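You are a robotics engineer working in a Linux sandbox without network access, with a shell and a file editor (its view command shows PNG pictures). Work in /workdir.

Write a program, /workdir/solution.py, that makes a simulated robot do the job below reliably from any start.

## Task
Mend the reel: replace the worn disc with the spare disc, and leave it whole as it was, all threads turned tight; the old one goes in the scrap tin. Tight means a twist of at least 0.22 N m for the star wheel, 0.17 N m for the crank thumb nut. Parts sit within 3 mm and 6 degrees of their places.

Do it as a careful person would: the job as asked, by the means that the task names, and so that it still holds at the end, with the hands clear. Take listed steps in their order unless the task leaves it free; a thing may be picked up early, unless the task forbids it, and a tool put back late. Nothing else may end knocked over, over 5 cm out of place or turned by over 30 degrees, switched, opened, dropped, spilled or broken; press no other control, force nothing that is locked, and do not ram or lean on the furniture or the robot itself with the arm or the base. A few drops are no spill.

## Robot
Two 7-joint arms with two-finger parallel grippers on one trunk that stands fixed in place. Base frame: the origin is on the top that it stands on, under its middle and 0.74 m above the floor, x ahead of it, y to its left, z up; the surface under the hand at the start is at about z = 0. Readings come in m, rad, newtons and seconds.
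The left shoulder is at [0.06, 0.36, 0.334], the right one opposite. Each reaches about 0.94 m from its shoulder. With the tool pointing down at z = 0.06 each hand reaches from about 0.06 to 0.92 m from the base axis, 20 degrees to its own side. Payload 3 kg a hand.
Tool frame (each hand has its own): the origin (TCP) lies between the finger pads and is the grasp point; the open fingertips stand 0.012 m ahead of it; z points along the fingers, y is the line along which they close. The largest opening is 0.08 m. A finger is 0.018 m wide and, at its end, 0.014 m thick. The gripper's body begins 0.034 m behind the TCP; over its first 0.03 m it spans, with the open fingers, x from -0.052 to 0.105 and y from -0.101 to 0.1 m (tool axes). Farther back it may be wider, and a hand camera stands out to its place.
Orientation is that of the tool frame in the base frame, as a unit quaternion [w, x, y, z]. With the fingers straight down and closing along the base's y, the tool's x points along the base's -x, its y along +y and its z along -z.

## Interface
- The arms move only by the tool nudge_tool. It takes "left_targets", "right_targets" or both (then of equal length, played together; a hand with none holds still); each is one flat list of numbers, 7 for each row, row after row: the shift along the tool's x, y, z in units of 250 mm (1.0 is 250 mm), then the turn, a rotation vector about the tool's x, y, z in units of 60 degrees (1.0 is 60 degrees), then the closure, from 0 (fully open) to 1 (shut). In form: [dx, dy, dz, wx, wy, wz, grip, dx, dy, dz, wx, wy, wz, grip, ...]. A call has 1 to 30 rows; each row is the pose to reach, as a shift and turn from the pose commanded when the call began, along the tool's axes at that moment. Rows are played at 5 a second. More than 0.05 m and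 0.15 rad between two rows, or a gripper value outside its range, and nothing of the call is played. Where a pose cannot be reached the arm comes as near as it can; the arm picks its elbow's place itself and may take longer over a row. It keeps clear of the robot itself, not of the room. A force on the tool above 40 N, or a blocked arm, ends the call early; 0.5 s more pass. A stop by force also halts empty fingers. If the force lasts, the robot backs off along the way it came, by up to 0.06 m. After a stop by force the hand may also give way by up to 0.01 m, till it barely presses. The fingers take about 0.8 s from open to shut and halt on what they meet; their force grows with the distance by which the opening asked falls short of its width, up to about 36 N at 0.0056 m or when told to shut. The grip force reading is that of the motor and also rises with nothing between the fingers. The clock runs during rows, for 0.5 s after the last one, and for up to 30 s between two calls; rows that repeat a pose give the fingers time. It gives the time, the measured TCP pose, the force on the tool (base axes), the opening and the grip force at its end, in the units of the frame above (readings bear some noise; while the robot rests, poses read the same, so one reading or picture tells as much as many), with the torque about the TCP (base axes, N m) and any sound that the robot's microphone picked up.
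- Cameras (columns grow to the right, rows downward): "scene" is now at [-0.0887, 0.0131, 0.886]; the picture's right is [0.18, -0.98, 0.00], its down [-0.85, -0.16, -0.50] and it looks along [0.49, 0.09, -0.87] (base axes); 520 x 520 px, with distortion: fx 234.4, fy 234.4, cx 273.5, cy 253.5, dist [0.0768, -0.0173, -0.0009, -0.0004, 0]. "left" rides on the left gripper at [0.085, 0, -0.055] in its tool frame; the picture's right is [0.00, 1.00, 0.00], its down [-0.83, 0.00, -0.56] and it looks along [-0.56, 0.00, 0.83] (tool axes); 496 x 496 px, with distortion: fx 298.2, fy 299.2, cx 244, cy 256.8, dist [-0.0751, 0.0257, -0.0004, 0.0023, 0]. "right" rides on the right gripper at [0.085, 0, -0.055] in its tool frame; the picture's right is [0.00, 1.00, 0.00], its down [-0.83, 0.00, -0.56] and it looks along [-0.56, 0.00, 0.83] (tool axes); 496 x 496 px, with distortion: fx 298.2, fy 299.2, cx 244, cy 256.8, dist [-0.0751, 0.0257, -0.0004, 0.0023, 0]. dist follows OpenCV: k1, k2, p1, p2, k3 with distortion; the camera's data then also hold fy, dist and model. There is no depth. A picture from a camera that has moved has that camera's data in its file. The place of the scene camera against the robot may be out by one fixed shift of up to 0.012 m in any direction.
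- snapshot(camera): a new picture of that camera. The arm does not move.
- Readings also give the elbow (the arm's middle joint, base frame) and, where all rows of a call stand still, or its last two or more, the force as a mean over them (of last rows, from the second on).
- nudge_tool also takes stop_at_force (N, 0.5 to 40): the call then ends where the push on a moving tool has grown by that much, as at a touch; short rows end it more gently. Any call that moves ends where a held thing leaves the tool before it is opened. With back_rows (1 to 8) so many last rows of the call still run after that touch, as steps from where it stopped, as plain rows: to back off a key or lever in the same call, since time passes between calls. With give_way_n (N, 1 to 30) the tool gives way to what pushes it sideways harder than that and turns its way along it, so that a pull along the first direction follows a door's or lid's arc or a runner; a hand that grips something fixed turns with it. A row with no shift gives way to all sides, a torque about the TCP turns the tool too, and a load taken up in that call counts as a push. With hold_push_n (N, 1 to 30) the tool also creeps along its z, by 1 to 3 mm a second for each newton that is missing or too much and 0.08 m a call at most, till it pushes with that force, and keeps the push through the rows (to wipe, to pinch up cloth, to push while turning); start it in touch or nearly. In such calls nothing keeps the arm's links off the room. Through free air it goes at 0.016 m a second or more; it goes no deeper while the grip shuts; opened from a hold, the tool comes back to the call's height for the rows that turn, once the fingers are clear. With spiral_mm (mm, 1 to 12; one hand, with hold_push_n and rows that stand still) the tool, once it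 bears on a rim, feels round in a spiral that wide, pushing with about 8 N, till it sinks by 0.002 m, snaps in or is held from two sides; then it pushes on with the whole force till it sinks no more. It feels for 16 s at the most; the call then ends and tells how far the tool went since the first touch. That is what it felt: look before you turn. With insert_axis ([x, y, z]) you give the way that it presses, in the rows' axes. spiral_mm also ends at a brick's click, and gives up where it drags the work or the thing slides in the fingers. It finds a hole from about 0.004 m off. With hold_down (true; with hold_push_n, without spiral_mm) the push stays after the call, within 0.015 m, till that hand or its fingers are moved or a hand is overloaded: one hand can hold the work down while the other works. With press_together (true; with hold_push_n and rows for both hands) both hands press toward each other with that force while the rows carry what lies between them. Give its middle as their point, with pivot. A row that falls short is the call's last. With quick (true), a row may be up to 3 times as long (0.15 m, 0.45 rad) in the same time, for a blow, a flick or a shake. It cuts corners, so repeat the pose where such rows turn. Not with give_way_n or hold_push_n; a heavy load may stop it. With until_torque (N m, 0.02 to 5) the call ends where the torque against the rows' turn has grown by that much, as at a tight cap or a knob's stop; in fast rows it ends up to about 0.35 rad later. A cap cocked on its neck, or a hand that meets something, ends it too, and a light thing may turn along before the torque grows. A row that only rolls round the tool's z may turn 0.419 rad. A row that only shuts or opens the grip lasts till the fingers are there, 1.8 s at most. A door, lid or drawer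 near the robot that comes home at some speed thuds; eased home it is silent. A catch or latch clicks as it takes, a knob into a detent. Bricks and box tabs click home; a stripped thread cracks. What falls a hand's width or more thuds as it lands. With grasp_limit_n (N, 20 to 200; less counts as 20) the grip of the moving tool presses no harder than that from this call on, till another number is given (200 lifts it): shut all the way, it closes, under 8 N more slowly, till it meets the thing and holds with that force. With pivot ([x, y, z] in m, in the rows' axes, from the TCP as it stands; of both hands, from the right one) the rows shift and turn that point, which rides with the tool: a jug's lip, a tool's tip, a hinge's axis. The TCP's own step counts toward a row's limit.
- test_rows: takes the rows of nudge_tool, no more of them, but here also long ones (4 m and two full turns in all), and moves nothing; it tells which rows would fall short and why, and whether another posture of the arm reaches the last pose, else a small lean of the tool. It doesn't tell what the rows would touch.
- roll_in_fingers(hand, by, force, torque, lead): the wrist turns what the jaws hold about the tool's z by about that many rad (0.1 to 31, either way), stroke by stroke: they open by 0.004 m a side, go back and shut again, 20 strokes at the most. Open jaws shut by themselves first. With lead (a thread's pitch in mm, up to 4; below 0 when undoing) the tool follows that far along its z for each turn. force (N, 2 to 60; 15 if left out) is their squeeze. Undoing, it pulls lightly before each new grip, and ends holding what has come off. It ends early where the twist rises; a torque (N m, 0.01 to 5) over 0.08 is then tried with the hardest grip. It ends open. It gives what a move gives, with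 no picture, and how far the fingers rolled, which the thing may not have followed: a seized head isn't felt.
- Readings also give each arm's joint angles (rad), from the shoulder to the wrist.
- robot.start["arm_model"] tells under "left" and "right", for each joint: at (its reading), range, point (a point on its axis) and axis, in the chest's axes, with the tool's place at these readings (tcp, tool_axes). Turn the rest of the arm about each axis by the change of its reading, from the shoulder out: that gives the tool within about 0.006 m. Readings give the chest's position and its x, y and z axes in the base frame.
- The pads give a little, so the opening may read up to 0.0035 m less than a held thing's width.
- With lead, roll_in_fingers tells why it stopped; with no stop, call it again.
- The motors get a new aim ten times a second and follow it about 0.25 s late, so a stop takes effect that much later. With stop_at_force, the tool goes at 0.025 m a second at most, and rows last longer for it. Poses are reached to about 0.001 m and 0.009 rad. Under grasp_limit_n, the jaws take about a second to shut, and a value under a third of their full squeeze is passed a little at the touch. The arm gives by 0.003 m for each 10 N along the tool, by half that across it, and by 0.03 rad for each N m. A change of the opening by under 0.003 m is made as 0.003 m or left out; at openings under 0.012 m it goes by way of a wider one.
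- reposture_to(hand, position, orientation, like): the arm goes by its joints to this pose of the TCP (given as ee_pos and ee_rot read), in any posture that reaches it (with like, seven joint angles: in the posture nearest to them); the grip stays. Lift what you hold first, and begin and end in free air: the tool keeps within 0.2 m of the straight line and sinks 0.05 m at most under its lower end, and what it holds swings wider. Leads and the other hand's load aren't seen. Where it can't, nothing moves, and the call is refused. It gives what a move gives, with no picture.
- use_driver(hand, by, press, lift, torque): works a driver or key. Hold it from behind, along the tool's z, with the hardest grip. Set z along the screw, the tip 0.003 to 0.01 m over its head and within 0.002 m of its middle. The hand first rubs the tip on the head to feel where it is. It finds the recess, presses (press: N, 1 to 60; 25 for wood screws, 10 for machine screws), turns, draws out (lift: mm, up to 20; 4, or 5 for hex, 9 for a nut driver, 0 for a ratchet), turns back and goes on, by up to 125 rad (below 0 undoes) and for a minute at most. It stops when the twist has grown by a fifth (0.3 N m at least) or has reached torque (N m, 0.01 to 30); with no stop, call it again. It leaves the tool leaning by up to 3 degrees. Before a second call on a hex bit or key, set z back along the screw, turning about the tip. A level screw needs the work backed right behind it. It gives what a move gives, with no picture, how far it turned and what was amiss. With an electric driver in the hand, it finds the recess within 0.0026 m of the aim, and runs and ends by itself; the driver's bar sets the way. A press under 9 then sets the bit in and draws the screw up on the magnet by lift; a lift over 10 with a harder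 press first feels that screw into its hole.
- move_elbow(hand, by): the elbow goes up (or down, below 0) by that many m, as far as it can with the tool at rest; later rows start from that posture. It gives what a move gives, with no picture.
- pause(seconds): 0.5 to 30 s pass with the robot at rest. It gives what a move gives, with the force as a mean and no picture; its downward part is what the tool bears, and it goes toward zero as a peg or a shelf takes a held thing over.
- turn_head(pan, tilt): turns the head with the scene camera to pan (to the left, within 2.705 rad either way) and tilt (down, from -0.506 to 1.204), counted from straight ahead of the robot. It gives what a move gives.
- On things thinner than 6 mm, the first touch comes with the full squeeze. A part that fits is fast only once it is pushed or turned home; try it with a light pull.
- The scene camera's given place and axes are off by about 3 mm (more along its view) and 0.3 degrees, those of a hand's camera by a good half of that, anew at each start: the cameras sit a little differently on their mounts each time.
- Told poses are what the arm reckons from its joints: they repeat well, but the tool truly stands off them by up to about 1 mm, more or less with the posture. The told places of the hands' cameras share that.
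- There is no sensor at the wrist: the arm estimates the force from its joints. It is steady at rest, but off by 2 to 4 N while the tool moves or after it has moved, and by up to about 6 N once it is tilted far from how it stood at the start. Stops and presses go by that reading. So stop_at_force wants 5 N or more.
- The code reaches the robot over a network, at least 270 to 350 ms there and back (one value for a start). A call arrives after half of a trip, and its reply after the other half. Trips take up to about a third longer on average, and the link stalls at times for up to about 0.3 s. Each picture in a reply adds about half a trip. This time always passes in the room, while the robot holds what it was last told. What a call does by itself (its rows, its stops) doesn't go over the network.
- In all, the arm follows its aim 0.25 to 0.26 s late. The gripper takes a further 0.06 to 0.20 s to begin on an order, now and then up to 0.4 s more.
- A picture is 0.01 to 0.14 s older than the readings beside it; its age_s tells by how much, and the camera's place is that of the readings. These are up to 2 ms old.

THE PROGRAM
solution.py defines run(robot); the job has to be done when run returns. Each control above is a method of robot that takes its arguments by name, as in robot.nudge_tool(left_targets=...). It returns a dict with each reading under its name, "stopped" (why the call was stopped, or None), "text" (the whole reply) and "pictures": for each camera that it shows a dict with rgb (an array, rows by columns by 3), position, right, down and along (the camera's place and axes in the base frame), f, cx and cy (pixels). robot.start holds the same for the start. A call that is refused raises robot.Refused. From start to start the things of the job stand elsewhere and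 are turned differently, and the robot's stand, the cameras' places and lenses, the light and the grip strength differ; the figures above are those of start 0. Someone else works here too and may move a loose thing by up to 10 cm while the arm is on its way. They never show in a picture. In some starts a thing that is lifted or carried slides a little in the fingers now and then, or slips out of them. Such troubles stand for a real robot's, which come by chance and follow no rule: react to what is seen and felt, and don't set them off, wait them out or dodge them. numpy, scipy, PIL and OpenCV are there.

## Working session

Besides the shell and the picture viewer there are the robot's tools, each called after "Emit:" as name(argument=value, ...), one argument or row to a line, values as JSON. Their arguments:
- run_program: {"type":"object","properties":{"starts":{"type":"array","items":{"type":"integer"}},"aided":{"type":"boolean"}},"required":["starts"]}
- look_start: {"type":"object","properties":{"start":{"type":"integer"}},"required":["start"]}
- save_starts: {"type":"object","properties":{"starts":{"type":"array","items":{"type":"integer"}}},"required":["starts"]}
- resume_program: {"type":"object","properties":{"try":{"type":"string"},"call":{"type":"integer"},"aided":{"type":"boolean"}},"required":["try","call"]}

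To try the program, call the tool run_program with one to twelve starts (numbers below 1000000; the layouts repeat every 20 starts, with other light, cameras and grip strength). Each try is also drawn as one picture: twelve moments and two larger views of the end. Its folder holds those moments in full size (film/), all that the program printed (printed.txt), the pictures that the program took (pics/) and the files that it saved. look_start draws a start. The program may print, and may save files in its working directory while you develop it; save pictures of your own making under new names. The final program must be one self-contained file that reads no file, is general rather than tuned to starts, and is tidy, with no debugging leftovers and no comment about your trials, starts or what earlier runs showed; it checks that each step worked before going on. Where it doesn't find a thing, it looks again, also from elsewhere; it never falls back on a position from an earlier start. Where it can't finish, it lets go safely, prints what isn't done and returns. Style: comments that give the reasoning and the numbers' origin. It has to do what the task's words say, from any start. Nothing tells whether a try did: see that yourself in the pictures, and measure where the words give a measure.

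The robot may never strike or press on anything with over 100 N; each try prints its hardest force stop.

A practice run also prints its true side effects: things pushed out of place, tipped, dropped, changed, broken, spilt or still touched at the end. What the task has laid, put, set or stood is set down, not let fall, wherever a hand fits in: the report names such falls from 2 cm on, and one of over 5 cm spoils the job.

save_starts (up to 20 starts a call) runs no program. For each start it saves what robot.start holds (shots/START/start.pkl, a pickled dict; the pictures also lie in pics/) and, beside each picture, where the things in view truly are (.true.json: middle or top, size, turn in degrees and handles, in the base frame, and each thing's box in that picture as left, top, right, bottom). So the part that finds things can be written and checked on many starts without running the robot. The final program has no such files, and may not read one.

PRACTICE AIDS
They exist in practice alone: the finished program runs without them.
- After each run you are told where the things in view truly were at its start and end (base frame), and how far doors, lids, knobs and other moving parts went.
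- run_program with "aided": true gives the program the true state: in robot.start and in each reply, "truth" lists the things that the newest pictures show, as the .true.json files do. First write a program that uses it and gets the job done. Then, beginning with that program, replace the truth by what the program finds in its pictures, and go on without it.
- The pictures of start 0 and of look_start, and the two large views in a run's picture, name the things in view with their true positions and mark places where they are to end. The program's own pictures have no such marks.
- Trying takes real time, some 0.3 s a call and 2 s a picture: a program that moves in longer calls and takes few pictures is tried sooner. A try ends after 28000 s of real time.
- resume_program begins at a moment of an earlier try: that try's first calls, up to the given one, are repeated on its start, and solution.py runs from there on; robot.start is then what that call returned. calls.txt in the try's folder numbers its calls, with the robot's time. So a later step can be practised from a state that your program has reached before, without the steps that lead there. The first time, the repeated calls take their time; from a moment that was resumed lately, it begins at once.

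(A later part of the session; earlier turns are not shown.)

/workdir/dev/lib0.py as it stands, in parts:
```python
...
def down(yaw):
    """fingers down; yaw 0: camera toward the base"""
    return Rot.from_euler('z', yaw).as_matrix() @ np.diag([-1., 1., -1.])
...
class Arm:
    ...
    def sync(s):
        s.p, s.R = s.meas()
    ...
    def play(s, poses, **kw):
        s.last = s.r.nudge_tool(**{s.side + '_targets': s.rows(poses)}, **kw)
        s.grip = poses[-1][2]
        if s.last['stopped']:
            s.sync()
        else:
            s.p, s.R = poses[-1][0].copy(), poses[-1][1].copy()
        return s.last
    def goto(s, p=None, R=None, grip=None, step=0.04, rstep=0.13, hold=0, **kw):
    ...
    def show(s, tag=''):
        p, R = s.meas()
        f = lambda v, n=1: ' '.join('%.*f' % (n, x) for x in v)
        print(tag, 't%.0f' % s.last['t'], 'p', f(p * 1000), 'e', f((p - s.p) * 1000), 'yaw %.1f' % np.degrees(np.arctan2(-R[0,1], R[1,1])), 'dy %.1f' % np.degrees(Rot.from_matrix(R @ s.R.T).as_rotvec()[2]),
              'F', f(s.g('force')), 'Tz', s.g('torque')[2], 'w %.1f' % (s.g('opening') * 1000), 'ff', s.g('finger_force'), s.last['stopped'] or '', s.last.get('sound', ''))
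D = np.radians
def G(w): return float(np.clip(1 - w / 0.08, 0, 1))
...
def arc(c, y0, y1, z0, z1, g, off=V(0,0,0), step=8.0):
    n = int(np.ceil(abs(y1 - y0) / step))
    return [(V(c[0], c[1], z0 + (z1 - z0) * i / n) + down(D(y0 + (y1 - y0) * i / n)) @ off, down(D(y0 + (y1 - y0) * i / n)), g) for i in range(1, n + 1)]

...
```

```bash
cd /workdir; R=$(ls -d runs/* | tail -1); echo $R; cat $R/printed.txt | cut -c1-250; tail -4 $R/calls.txt
```

```text
runs/013_start0
over t407 p 353.7 101.0 189.2 e 0.0 0.0 0.0 yaw -162.4 dy 0.0 F -0.6 1.0 0.5 Tz 0.11 w 51.8 ff 36.0  
touch t410 p 353.5 101.2 170.0 e 0.0 0.0 0.0 yaw -161.9 dy 0.0 F -1.0 1.0 1.0 Tz 0.2 w 51.8 ff 35.8 stopped in row 13 (right hand): the force on the tool changed by as much as was asked; the commanded pose now lies on the row's line, as far along as 
    star wheel [0.351, 0.103, 0.167] [0.051, 0.053, 0.011] 127.0 0 [0.161, 0.172]
press t412 p 353.5 101.2 170.0 e 0.0 0.0 1.0 yaw -161.9 dy 0.0 F -1.4 0.3 3.3 Tz 0.2 w 51.8 ff 35.8  
    star wheel [0.351, 0.103, 0.167] [0.051, 0.053, 0.011] 127.0 0 [0.161, 0.172]
turned 0 t414 p 352.8 100.1 167.9 e -0.7 -1.1 -1.1 yaw 89.8 dy -0.2 F -2.7 -4.2 0.5 Tz 0.06 w 51.8 ff 36.1  
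turned 0 t416 p 352.3 101.1 168.6 e -1.2 -0.1 -0.4 yaw -18.2 dy -0.2 F -1.6 -1.6 -0.8 Tz 0.04 w 51.8 ff 35.7  
    star wheel [0.352, 0.098, 0.166] [0.051, 0.053, 0.011] -89.0 2 [0.159, 0.172]
turned 1 t427 p 352.5 100.8 167.7 e 0.5 0.8 -0.6 yaw 89.6 dy -0.4 F 0.1 3.9 1.3 Tz -0.07 w 51.8 ff 35.9  
turned 1 t429 p 353.1 100.0 167.2 e 1.1 0.0 -1.1 yaw -18.6 dy -0.6 F 2.8 1.2 0.2 Tz -0.05 w 51.8 ff 36.2  
    star wheel [0.353, 0.102, 0.162] [0.051, 0.053, 0.011] 55.0 0 [0.156, 0.167]
turned 2 t440 p 352.4 100.8 167.0 e 0.4 0.8 -0.5 yaw 89.4 dy -0.6 F 0.3 4.0 -0.1 Tz 0.02 w 51.8 ff 35.8  
turned 2 t442 p 353.0 100.2 166.5 e 1.0 0.2 -1.0 yaw -18.5 dy -0.5 F 3.8 -0.2 -0.4 Tz -0.05 w 51.8 ff 36.1  
    star wheel [0.35, 0.099, 0.161] [0.051, 0.053, 0.011] -161.0 0 [0.155, 0.166]
turned 3 t452 p 352.3 101.0 166.3 e 0.3 1.0 -0.5 yaw 89.4 dy -0.6 F 1.5 4.3 0.8 Tz 0.11 w 51.8 ff 36.3  
turned 3 t454 p 353.3 100.0 166.0 e 1.3 0.0 -0.8 yaw -18.8 dy -0.8 F 3.1 1.8 0.1 Tz 0.14 w 51.8 ff 36.3  
    star wheel [0.354, 0.099, 0.16] [0.051, 0.053, 0.011] -18.0 0 [0.154, 0.165]
turned 4 t464 p 352.4 101.0 165.4 e 0.0 0.0 0.0 yaw 111.2 dy 0.0 F -0.1 -0.4 0.3 Tz -0.01 w 51.8 ff 36.5 stopped in row 5 (right hand): the torque grew by the amount asked; the commanded pose is now the measured one 
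    star wheel [0.351, 0.098, 0.16] [0.051, 0.053, 0.011] -105.0 0 [0.154, 0.165]
197 459.8 s nudge_tool
198 461.5 s nudge_tool
199 463.8 s nudge_tool
200 464.2 s snapshot
```

```bash
cd /workdir; cat > dev/e11.py <<'E'
def star(robot):
    for t in robot.snapshot(camera='right')['truth']:
        if 'star' in t['name']: print('    star', t['yaw'], t['foot_top_z'], t['tilt']); return t
def run(robot):
    A = Arm(robot, 'right'); A.grip = 1
    c = np.array([0.3524, 0.1004, 0]); y0, y1 = -18, 198
    z = 0.1645; cur = 111.2
    P = lambda z, y, g: (c + [0,0,z], down(D(y)), g)
    A.goto(*P(z, cur, 1)[:2])
    for k in range(14):
        if k:
            A.play([P(z, y0, 1), P(z, y0, G(0.066))] + arc(c, y0, y1, z, z, G(0.066), step=22)[:6])
            A.play(arc(c, y0, y1, z, z, G(0.066), step=22)[6:]); A.sync(); A.goto(*P(z, y1, 0)[:2])
            A.play([P(z, y1, 1)] * 2); cur = y1
        cc = A.p.copy()
        for a, b in ((cur, 90), (90, y0)):
            A.play(arc(cc, a, b, z, z, 1, step=4 if k > 5 else 22), until_torque=0.3); A.show('turned %d' % k)
            if A.last['stopped']: break
        star(robot)
        if A.last['stopped']: break
        z -= 0.00075
    for i in range(25):
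        A.goto(R=Rot.from_euler('z', D(-1.5)).as_matrix() @ A.R, hold=1); A.show('step'); 
        if i % 3 == 2: star(robot)
        if len(A.last) != len(robot.start): print([ (k, v) for k, v in A.last.items() if k not in robot.start])
E
cat dev/lib0.py dev/e11.py > solution.py
```

```text
(no output)
```

Emit:
resume_program(
  try="013_start0",
  call=200,
  aided=true,
)

```text
start 0: the program ran to its end; ended at 606 s after 85 calls; force stops 0; side effects: troll star is still touched; picture: runs/014_start0/film.png
truly, at the start (base frame, m): spare disc middle [0.291, -0.066, 0.005], turned 71.0 degrees; drag cover middle [0.352, 0.1, 0.115], turned -90.0 degrees; reel crank middle [0.352, 0.087, 0.18], turned -90.0 degrees; star wheel middle [0.352, 0.098, 0.154], turned -90.0 degrees; crank thumb nut middle [0.352, 0.1, 0.177], turned -90.0 degrees; troll scrap top [0.417, -0.176, 0.004], turned -106.0 degrees; leaflet middle [0.576, 0.19, 0.133], turned -92.0 degrees; scrap tin middle [0.417, -0.176, 0.014], turned -106.0 degrees
truly, at the end (base frame, m): spare disc middle [0.291, -0.066, 0.005], turned 71.0 degrees; drag cover middle [0.352, 0.1, 0.115], turned -90.0 degrees; spacer sleeve middle [0.352, 0.1, 0.141], turned -91.0 degrees; reel crank middle [0.361, -0.303, 0.019], turned -90.0 degrees; star wheel middle [0.351, 0.098, 0.154], turned -128.0 degrees; crank thumb nut middle [0.221, -0.151, 0.008], turned 122.0 degrees; troll scrap top [0.417, -0.176, 0.004], turned -106.0 degrees; leaflet middle [0.576, 0.19, 0.133], turned -92.0 degrees; scrap tin middle [0.417, -0.176, 0.014], turned -106.0 degrees
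ar -116.0 [0.149, 0.16] 0
[("right joints allow a turn about the tool's z of", [3.84, -2.443])]
step t588 p 354.0 95.1 158.6 e 1.0 -5.1 -0.3 yaw 159.5 dy 1.2 F 0.6 -13.6 1.3 Tz 0.42 w 45.1 ff 35.7  
[("right joints allow a turn about the tool's z of", [3.84, -2.443])]
step t589 p 353.8 95.1 158.7 e 0.8 -5.1 -0.2 yaw 158.1 dy 1.3 F -2.2 -18.9 5.3 Tz 0.55 w 45.1 ff 36.0  
[("right joints allow a turn about the tool's z of", [3.84, -2.618])]
step t590 p 353.6 95.1 158.6 e 0.6 -5.1 -0.3 yaw 156.8 dy 1.5 F -0.9 -16.7 2.4 Tz 0.6 w 45.1 ff 36.0  
    star -120.0 [0.149, 0.16] 0
[("right joints allow a turn about the tool's z of", [3.84, -2.618])]
step t592 p 353.5 95.1 158.4 e 0.5 -5.1 -0.5 yaw 155.3 dy 1.5 F -4.1 -17.5 3.2 Tz 0.54 w 45.1 ff 35.8  
[("right joints allow a turn about the tool's z of", [3.84, -2.618])]
step t593 p 353.4 95.1 158.4 e 0.4 -5.1 -0.5 yaw 154.1 dy 1.8 F -4.2 -16.6 2.5 Tz 0.51 w 45.1 ff 36.1  
[("right joints allow a turn about the tool's z of", [3.665, -2.618])]
step t595 p 353.1 95.2 158.4 e 0.1 -5.0 -0.5 yaw 152.3 dy 1.5 F -3.9 -21.8 6.0 Tz 0.75 w 45.1 ff 36.3  
    star -123.0 [0.149, 0.16] 0
[("right joints allow a turn about the tool's z of", [3.665, -2.618])]
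step t597 p 352.9 95.4 158.3 e -0.1 -4.8 -0.6 yaw 151.0 dy 1.7 F 0.9 -15.3 2.4 Tz 0.67 w 45.1 ff 35.8  
[("right joints allow a turn about the tool's z of", [3.665, -2.618])]
step t598 p 352.7 95.5 158.3 e -0.3 -4.7 -0.6 yaw 149.4 dy 1.6 F -1.9 -18.8 6.8 Tz 0.82 w 45.1 ff 36.4  
[("right joints allow a turn about the tool's z of", [3.665, -2.793])]
step t599 p 352.4 95.6 158.3 e -0.6 -4.6 -0.6 yaw 148.3 dy 2.0 F -3.4 -16.4 -0.1 Tz 0.61 w 45.1 ff 35.5  
    star -126.0 [0.149, 0.16] 0
[("right joints allow a turn about the tool's z of", [3.665, -2.793])]
step t601 p 351.6 95.9 158.7 e -1.4 -4.3 -0.2 yaw 146.3 dy 1.5 F -4.5 -15.7 6.0 Tz 0.55 w 45.5 ff 36.1  
[("right joints allow a turn about the tool's z of", [3.665, -2.793])]
step t602 p 351.2 96.2 158.7 e -1.8 -4.0 -0.2 yaw 145.0 dy 1.7 F -6.7 -18.1 7.6 Tz 0.61 w 45.5 ff 36.0  
[("right joints allow a turn about the tool's z of", [3.665, -2.793])]
step t604 p 350.8 96.5 158.5 e -2.2 -3.7 -0.4 yaw 143.4 dy 1.6 F -6.3 -14.4 1.0 Tz 0.47 w 45.9 ff 36.1  
    star -127.0 [0.149, 0.16] 0
[("right joints allow a turn about the tool's z of", [3.491, -2.793])]
step t606 p 350.4 96.8 158.5 e -2.6 -3.4 -0.4 yaw 142.1 dy 1.8 F -5.4 -10.2 1.6 Tz 0.55 w 45.9 ff 35.7  
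[("right joints allow a turn about the tool's z of", [3.491, -2.793])]
```

```bash
cd /workdir; R=$(ls -d runs/* | tail -1); echo $R; cat $R/printed.txt | cut -c1-150 | grep -v "joints allow" | head -40; tail -4 $R/calls.txt
```

```text
runs/014_start0
turned 0 t467 p 352.5 101.0 165.2 e 0.1 0.6 0.7 yaw 90.0 dy 0.0 F 0.2 3.8 0.3 Tz 0.04 w 51.8 ff 36.2  
turned 0 t469 p 353.3 100.1 165.0 e 0.9 -0.3 0.5 yaw -18.3 dy -0.3 F 1.1 -0.1 0.3 Tz 0.01 w 51.8 ff 35.8  
    star 126.0 [0.154, 0.165] 0
turned 1 t478 p 352.6 100.5 163.2 e 0.2 0.1 -0.5 yaw 89.4 dy -0.6 F 2.0 2.3 0.6 Tz -0.05 w 51.8 ff 36.5  
turned 1 t480 p 352.7 100.3 162.8 e 0.3 -0.1 -1.0 yaw -18.6 dy -0.6 F 3.5 0.3 -0.9 Tz -0.01 w 51.8 ff 37.0  
    star -90.0 [0.153, 0.164] 0
turned 2 t492 p 352.6 100.1 162.5 e 0.2 -0.3 -0.5 yaw 89.5 dy -0.5 F 0.7 2.7 -2.9 Tz 0.1 w 51.8 ff 36.2  
turned 2 t494 p 352.6 100.3 161.9 e 0.2 -0.1 -1.1 yaw -18.4 dy -0.4 F 0.6 0.4 -3.2 Tz 0.02 w 51.8 ff 36.0  
    star 54.0 [0.152, 0.163] 0
turned 3 t505 p 352.6 100.5 161.0 e 0.2 0.1 -1.3 yaw 89.4 dy -0.6 F 0.5 0.5 1.1 Tz 0.05 w 51.8 ff 35.7  
turned 3 t507 p 352.9 100.1 160.6 e 0.5 -0.3 -1.7 yaw -18.9 dy -0.9 F 0.2 -2.1 0.8 Tz -0.03 w 51.8 ff 35.8  
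    star -162.0 [0.151, 0.162] 0
turned 4 t518 p 352.6 99.6 161.5 e 0.2 -0.8 0.0 yaw 89.4 dy -0.6 F -0.5 0.1 0.3 Tz 0.02 w 51.8 ff 35.7  
turned 4 t520 p 352.2 100.3 160.8 e -0.2 -0.1 -0.7 yaw -18.9 dy -0.9 F -3.4 -0.2 1.3 Tz -0.18 w 51.8 ff 35.6  
    star -18.0 [0.15, 0.161] 0
turned 5 t532 p 352.7 99.9 159.6 e 0.3 -0.5 -1.2 yaw 89.6 dy -0.4 F 1.1 1.7 0.2 Tz -0.1 w 51.8 ff 35.9  
turned 5 t535 p 352.4 100.2 159.3 e 0.0 -0.2 -1.5 yaw -18.5 dy -0.5 F 1.1 2.2 -2.2 Tz -0.13 w 51.8 ff 35.7  
    star 125.0 [0.15, 0.161] 0
turned 6 t550 p 352.7 100.2 159.1 e 0.3 -0.2 -0.9 yaw 89.7 dy -0.3 F 0.0 -3.1 -0.4 Tz -0.07 w 51.8 ff 36.2  
turned 6 t557 p 352.6 100.0 158.8 e 0.2 -0.4 -1.2 yaw -18.1 dy -0.1 F -0.1 -1.1 0.8 Tz 0.01 w 51.8 ff 36.0  
    star -91.0 [0.149, 0.16] 0
turned 7 t567 p 353.0 100.2 158.9 e 0.0 0.0 0.0 yaw 177.8 dy 0.0 F -0.1 2.0 -0.3 Tz -0.21 w 51.8 ff 35.9 stopped in row 6 (right hand): the torque gre
    star -110.0 [0.149, 0.16] 0
step t569 p 353.0 100.2 158.9 e 0.0 0.0 0.0 yaw 177.6 dy 1.3 F -1.6 -1.1 -0.1 Tz 0.24 w 51.8 ff 36.2  
step t570 p 352.9 100.1 158.8 e -0.1 -0.1 -0.1 yaw 175.8 dy 0.9 F 0.9 1.7 0.7 Tz 0.38 w 51.8 ff 35.8  
step t571 p 352.8 100.1 158.8 e -0.2 -0.1 -0.1 yaw 174.7 dy 1.4 F -1.0 -2.0 3.8 Tz 0.35 w 51.8 ff 36.2  
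    star -113.0 [0.149, 0.16] 0
step t573 p 353.3 99.8 158.7 e 0.3 -0.4 -0.2 yaw 172.4 dy 0.6 F 0.9 0.8 -1.3 Tz 0.3 w 51.8 ff 36.3  
step t575 p 353.6 99.6 158.7 e 0.6 -0.6 -0.2 yaw 171.2 dy 0.8 F -0.5 -0.7 -0.2 Tz 0.24 w 51.8 ff 35.7  
step t576 p 355.5 95.1 158.5 e 2.5 -5.1 -0.4 yaw 169.4 dy 0.6 F 4.2 -14.0 4.4 Tz -0.01 w 44.8 ff 35.0  
    star -109.0 [0.149, 0.16] 0
step t578 p 355.4 95.0 158.5 e 2.4 -5.2 -0.4 yaw 168.1 dy 0.7 F 5.2 -15.2 2.4 Tz 0.25 w 44.8 ff 35.2  
step t580 p 355.2 95.0 158.6 e 2.2 -5.2 -0.3 yaw 166.8 dy 1.0 F 3.2 -15.8 3.3 Tz 0.17 w 44.8 ff 35.3  
step t581 p 355.0 95.0 158.6 e 2.0 -5.2 -0.3 yaw 165.3 dy 1.0 F 3.4 -15.1 -0.1 Tz 0.28 w 44.8 ff 35.0  
    star -113.0 [0.149, 0.16] 0
step t583 p 354.9 95.2 158.7 e 1.9 -5.0 -0.2 yaw 164.0 dy 1.2 F 3.2 -17.8 4.7 Tz 0.26 w 44.8 ff 35.4  
step t584 p 354.7 95.1 158.7 e 1.7 -5.1 -0.2 yaw 162.4 dy 1.1 F 3.4 -20.2 6.8 Tz 0.34 w 44.8 ff 36.0  
step t586 p 354.5 95.1 158.6 e 1.5 -5.1 -0.3 yaw 161.1 dy 1.3 F 0.9 -21.6 7.2 Tz 0.63 w 44.8 ff 35.5  
    star -116.0 [0.149, 0.16] 0
step t588 p 354.0 95.1 158.6 e 1.0 -5.1 -0.3 yaw 159.5 dy 1.2 F 0.6 -13.6 1.3 Tz 0.42 w 45.1 ff 35.7  
282 602.4 s nudge_tool
283 603.7 s nudge_tool
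284 604.1 s snapshot
285 605.5 s nudge_tool
```

```bash
cd /workdir; ls; ls dev runs; cat dev/lib0.py; cat dev/cam.py; cat tab.py
```

```text
dev
pics
runs
shots
solution.py
start0
tab.py
dev:
cam.py
e1.py
e10.py
e11.py
e2.py
e3.py
e4.py
e5.py
e6.py
e7.py
e8.py
e9.py
lib0.py
mont.py

runs:
002_start1
003_start0
004_start0
005_start0
006_start0
007_start0
008_start0
009_start0
010_start0
011_start0
012_start0
013_start0
014_start0
import numpy as np, cv2, time
from scipy.spatial.transform import Rotation as Rot, Slerp

def down(yaw):
    """fingers down; yaw 0: camera toward the base"""
    return Rot.from_euler('z', yaw).as_matrix() @ np.diag([-1., 1., -1.])
CAM_P = np.array([0.085, 0, -0.055])
CAM_R = np.array([[0, 1, 0], [-0.8262, 0, -0.5634], [-0.5634, 0, 0.8262]]).T
def look_pose(eye, at, right):
    a = np.array(at, float) - eye; a /= np.linalg.norm(a)
    r = np.array(right, float); r -= a * (r @ a); r /= np.linalg.norm(r)
    C = np.c_[r, np.cross(a, r), a]
    R = C @ CAM_R.T
    return np.array(eye) - R @ CAM_P, Rot.from_matrix(R).as_matrix()

class Arm:
    def __init__(s, robot, side):
        s.r = robot; s.side = side; s.last = robot.start
        s.sync(); s.grip = 1 - min(1, s.last[side + '_opening'] / 0.08)
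        if s.grip < 0.01: s.grip = 0
    def meas(s):
        q = s.last[s.side + '_ee_rot']
        return np.array(s.last[s.side + '_ee_pos']), Rot.from_quat([q[1], q[2], q[3], q[0]]).as_matrix()
    def sync(s):
        s.p, s.R = s.meas()
    def g(s, k): return s.last[s.side + '_' + k]
    def rows(s, poses):
        out = []
        for p, R, g in poses:
            out += list(s.R.T @ (p - s.p) / 0.25) + list(Rot.from_matrix(s.R.T @ R).as_rotvec() / (np.pi / 3)) + [g]
        return [float(v) for v in out]
    def play(s, poses, **kw):
        s.last = s.r.nudge_tool(**{s.side + '_targets': s.rows(poses)}, **kw)
        s.grip = poses[-1][2]
        if s.last['stopped']:
            s.sync()
        else:
            s.p, s.R = poses[-1][0].copy(), poses[-1][1].copy()
        return s.last
    def goto(s, p=None, R=None, grip=None, step=0.04, rstep=0.13, hold=0, **kw):
        p = s.p.copy() if p is None else np.array(p, float); R = s.R.copy() if R is None else R
        grip = s.grip if grip is None else grip
        rv = Rot.from_matrix(s.R.T @ R).as_rotvec()
        n = int(max(1, np.ceil(np.linalg.norm(p - s.p) / step), np.ceil(np.linalg.norm(rv) / rstep)))
        poses = [(s.p + (p - s.p) * i / n, s.R @ Rot.from_rotvec(rv * i / n).as_matrix(), grip) for i in range(1, n + 1)]
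        poses += [poses[-1]] * hold
        while poses:
            k = min(30, max(1, int(2.9 / max(1e-6, np.linalg.norm(rv) / n))))
            s.play(poses[:k], **kw); poses = poses[k:]
            if s.last['stopped']: break
        return s.last
    def free(s, p=None, R=None, grip=None, tol=None, **kw):
        p = s.p.copy() if p is None else np.array(p, float); R = s.R.copy() if R is None else R
        s.goto(p, R, grip, **kw); s.sync()
        for i in range(4):
            e = np.linalg.norm(s.p - p); er = np.linalg.norm(Rot.from_matrix(s.R.T @ R).as_rotvec())
            if e > 0.01: raise RuntimeError('short %s %s' % (s.p, p))
            if tol is None or (e < tol and er < 0.005): break
            s.goto(p, R); s.sync()
        s.q = (p, R)
    def show(s, tag=''):
        p, R = s.meas()
        f = lambda v, n=1: ' '.join('%.*f' % (n, x) for x in v)
        print(tag, 't%.0f' % s.last['t'], 'p', f(p * 1000), 'e', f((p - s.p) * 1000), 'yaw %.1f' % np.degrees(np.arctan2(-R[0,1], R[1,1])), 'dy %.1f' % np.degrees(Rot.from_matrix(R @ s.R.T).as_rotvec()[2]),
              'F', f(s.g('force')), 'Tz', s.g('torque')[2], 'w %.1f' % (s.g('opening') * 1000), 'ff', s.g('finger_force'), s.last['stopped'] or '', s.last.get('sound', ''))
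D = np.radians
def G(w): return float(np.clip(1 - w / 0.08, 0, 1))
def V(*a): return np.array(a, float)
def tr(r, *names):
    for t in r.get('truth', []):
        if any(n in t['name'] for n in names) or not names: print('   ', t['name'], t.get('centre'), t.get('size'), t.get('yaw'), t.get('tilt'), t.get('foot_top_z'))
def arc(c, y0, y1, z0, z1, g, off=V(0,0,0), step=8.0):
    n = int(np.ceil(abs(y1 - y0) / step))
    return [(V(c[0], c[1], z0 + (z1 - z0) * i / n) + down(D(y0 + (y1 - y0) * i / n)) @ off, down(D(y0 + (y1 - y0) * i / n)), g) for i in range(1, n + 1)]

def setdown(A, xy, z, yaw, w, top=0.26):
    A.free(V(A.p[0], A.p[1], top)); A.free(V(xy[0], xy[1], top), down(D(yaw))); A.free(V(xy[0], xy[1], z + 0.008), down(D(yaw)))
    A.goto(V(xy[0], xy[1], z - 0.001), down(D(yaw)), step=0.005, hold=2); A.show('down')
    A.goto(grip=G(w)); A.free(V(xy[0], xy[1], z + 0.04)); r = A.r.snapshot(camera='right')
    A.free(V(xy[0], xy[1], top))
    return r

Q0 = [0.63, 0.215, 0.377, 2.231, -0.122, 0.716, -0.47]
def quat(R):
    q = Rot.from_matrix(R).as_quat(); return [float(q[3]), float(q[0]), float(q[1]), float(q[2])]
def home(A, c, yaw=90):
    A.last = A.r.reposture_to(hand='right', position=[c[0], c[1], 0.30], orientation=quat(down(D(yaw))), like=Q0); A.sync(); A.show('home'); print(A.g('joint angles'))
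def tilted(az, tilt):
    """fingers point toward azimuth az, camera on top"""
    return down(D(az + 180)) @ Rot.from_euler('y', D(tilt)).as_matrix()
class Kin:
    def __init__(s, m, chest):
        s.at = np.array(m['at']); s.lim = np.array(m['range']); s.pt = np.array(m['point']) + chest
        s.ax = np.array(m['axis']); s.ax /= np.linalg.norm(s.ax, axis=1)[:, None]
        s.tcp = np.array(m['tcp']) + chest; s.R0 = Rot.from_matrix(np.array(m['tool_axes']).T).as_matrix()
    def fk(s, q):
        R = np.eye(3); t = np.zeros(3); pts = []; axs = []
        for i in range(7):
            p = R @ s.pt[i] + t; a = R @ s.ax[i]; pts.append(p); axs.append(a)
            M = cv2.Rodrigues(a * (q[i] - s.at[i]))[0]
            R = M @ R; t = M @ (t - p) + p
        return R @ s.tcp + t, R @ s.R0, np.array(pts), np.array(axs)
    def ik(s, p, R, seed, pref=None):
        q = np.array(seed, float); lo = s.lim[:, 0] + 0.08; hi = s.lim[:, 1] - 0.08
        for it in range(80):
            p1, R1, pts, axs = s.fk(q)
            e = np.r_[p - p1, 0.3 * cv2.Rodrigues(R @ R1.T)[0].ravel()]
            J = np.r_[np.cross(axs, p1 - pts).T, 0.3 * axs.T]
            Ji = J.T @ np.linalg.inv(J @ J.T + 1e-4 * np.eye(6))
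            g = np.zeros(7); g[2] = -0.3 * q[2]
            g += 0.5 * (np.maximum(0, lo + 0.3 - q) - np.maximum(0, q - hi + 0.3))
            dq = Ji @ e + (g - Ji @ (J @ g)) * (it < 50)
            q = np.clip(q + dq * min(1, 0.4 / (np.abs(dq).max() + 1e-9)), lo, hi)
        return q, np.linalg.norm(e)
def seed(p, R):
    az = np.arctan2(p[1] + 0.36, p[0] - 0.06); yaw = np.arctan2(-R[0, 1], R[1, 1])
    q7 = (az - yaw + 0.8 + np.pi) % (2 * np.pi) - np.pi - 0.8
    return [az, 0.1, 0, 2.1, 0, 1.0, q7]
def swing(A, p, R):
    K = Kin(ARM, V(0, 0, 0.334)); q, e = K.ik(np.array(p), R, seed(p, R)); print('ik', q.round(2), round(e, 4))
    A.last = A.r.reposture_to(hand='right', position=[float(v) for v in p], orientation=quat(R), like=[float(v) for v in q]); A.sync(); print('   ', A.g('joint angles'))
def padpose(P, az, tilt=45):
    R = tilted(az, tilt); return np.array(P) - 0.003 * R[:, 2], R
ARM = {'at': [0.32463, -0.12095, 0.09111, 1.95302, 0.01187, 1.30812, 0.41347], 'range': [[-2.86234, 2.86234], [-1.72788, 1.72788], [-2.86234, 2.86234], [0.10472, 3.03687], [-2.86234, 2.86234], [-0.57596, 3.12414], [-3.64774, 2.07694]], 'point': [[0.06, -0.36, 0.0], [0.06, -0.36, 0.0], [0.0239, -0.3722, 0.3137], [0.0988, -0.339, 0.3236], [0.4578, -0.1811, 0.304], [0.4578, -0.1811, 0.304], [0.5385, -0.1458, 0.1971]], 'axis': [[0.0, 0.0, 1.0], [-0.3189, 0.9478, 0.0], [-0.1144, -0.0385, 0.9927], [-0.4031, 0.9151, -0.011], [0.8851, 0.3869, -0.2587], [-0.4004, 0.9164, 0.0005], [0.0008, 0.0009, -1.0]], 'slides': [False, False, False, False, False, False, False], 'tcp': [0.5386, -0.1457, 0.0971], 'tool_axes': [[-1.0, 0.0015, -0.0008], [0.0015, 1.0, 0.0009], [0.0008, 0.0009, -1.0]]}
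def tset(A, xy, z, az, w):
    """tilted set-down; z is the pad centre's height"""
    p, R = padpose(V(xy[0], xy[1], 0.24), az); swing(A, p, R)
    A.free(*padpose(V(xy[0], xy[1], z + 0.008), az)); A.goto(*padpose(V(xy[0], xy[1], z - 0.003), az), step=0.003, stop_at_force=5); A.show('set')
    A.goto(grip=G(w)); A.sync(); A.free(*padpose(V(xy[0], xy[1], z + 0.03), az)); r = A.r.snapshot(camera='right')
    A.free(*padpose(V(xy[0], xy[1], 0.24), az)); return r
import json,cv2,numpy as np
class Cam:
    def __init__(s,d,rgb=None):
        s.p=np.array(d['position'],float); s.R=np.c_[d['right'],d['down'],d['along']].astype(float)
        s.K=np.array([[d['f'],0,d['cx']],[0,d.get('fy',d['f']),d['cy']],[0,0,1.]]); s.D=np.array(d.get('dist',[0]*5),float)
        s.rgb=rgb if rgb is not None else d.get('rgb')
    def proj(s,P):
        P=np.asarray(P,float); c=(P-s.p)@s.R; z=np.maximum(c[...,2],1e-4); x=c[...,0]/z; y=c[...,1]/z; r=x*x+y*y
        k1,k2,p1,p2,k3=s.D; f=1+k1*r+k2*r*r+k3*r**3
        return np.stack([s.K[0,0]*(x*f+2*p1*x*y+p2*(r+2*x*x))+s.K[0,2], s.K[1,1]*(y*f+p1*(r+2*y*y)+2*p2*x*y)+s.K[1,2]],-1)
    def ray(s,uv):
        n=cv2.undistortPoints(np.asarray(uv,float).reshape(-1,1,2),s.K,s.D).reshape(-1,2)
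        return np.c_[n,np.ones(len(n))]@s.R.T
    def onz(s,uv,z):
        r=s.ray(uv); return s.p+r*((z-s.p[2])/r[:,2])[:,None]
def load(f):
    f=f.replace('.png','')
    return Cam(json.load(open(f+'.json')),cv2.imread(f+'.png')[...,::-1].copy())
def ortho(c,o,u,v,ru,rv,res=0.0001,grid=0.005):
    us=np.arange(ru[0],ru[1],res); vs=np.arange(rv[1],rv[0],-res)
    P=np.array(o)+us[None,:,None]*np.array(u)+vs[:,None,None]*np.array(v)
    m=c.proj(P).astype(np.float32); im=cv2.remap(c.rgb,m[...,0],m[...,1],cv2.INTER_CUBIC)[...,::-1].copy()
    im=(255*(im/255.)**0.7).astype(np.uint8)
    if grid:
        ov=im.copy()
        for a in np.arange(np.ceil(ru[0]/grid),ru[1]/grid)*grid:
            x=int(round((a-ru[0])/res)); cv2.line(ov,(x,0),(x,im.shape[0]),(0,255,0),1); cv2.putText(im,'%d'%round(a*1000),(x+2,12),0,0.4,(0,255,255),1)
        for a in np.arange(np.ceil(rv[0]/grid),rv[1]/grid)*grid:
            y=int(round((rv[1]-a)/res)); cv2.line(ov,(0,y),(im.shape[1],y),(0,255,0),1); cv2.putText(im,'%d'%round(a*1000),(2,y-2),0,0.4,(0,255,255),1)
        im=cv2.addWeighted(im,0.75,ov,0.25,0)
    return im
import json,pickle,glob
for s in range(20):
    T={}
    for c in ['scene','left','right']:
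        for t in json.load(open(f'shots/{s}/pics/000_{c}.true.json'))['things']:
            T[t['name']]=t
    d=pickle.load(open(f'shots/{s}/start.pkl','rb'))
    print('==',s,d['left_ee_pos'],d['right_ee_pos'],d['chest position'],d['head pan, tilt'],d['pictures']['scene']['position'], d['pictures']['scene']['f'], d['pictures']['left']['f'],d['pictures']['left']['rgb'].shape)
    for n,t in sorted(T.items()):
        print('   ',n,t.get('centre',t.get('top')),t['size'],t['yaw'],t.get('foot_top_z'))
```

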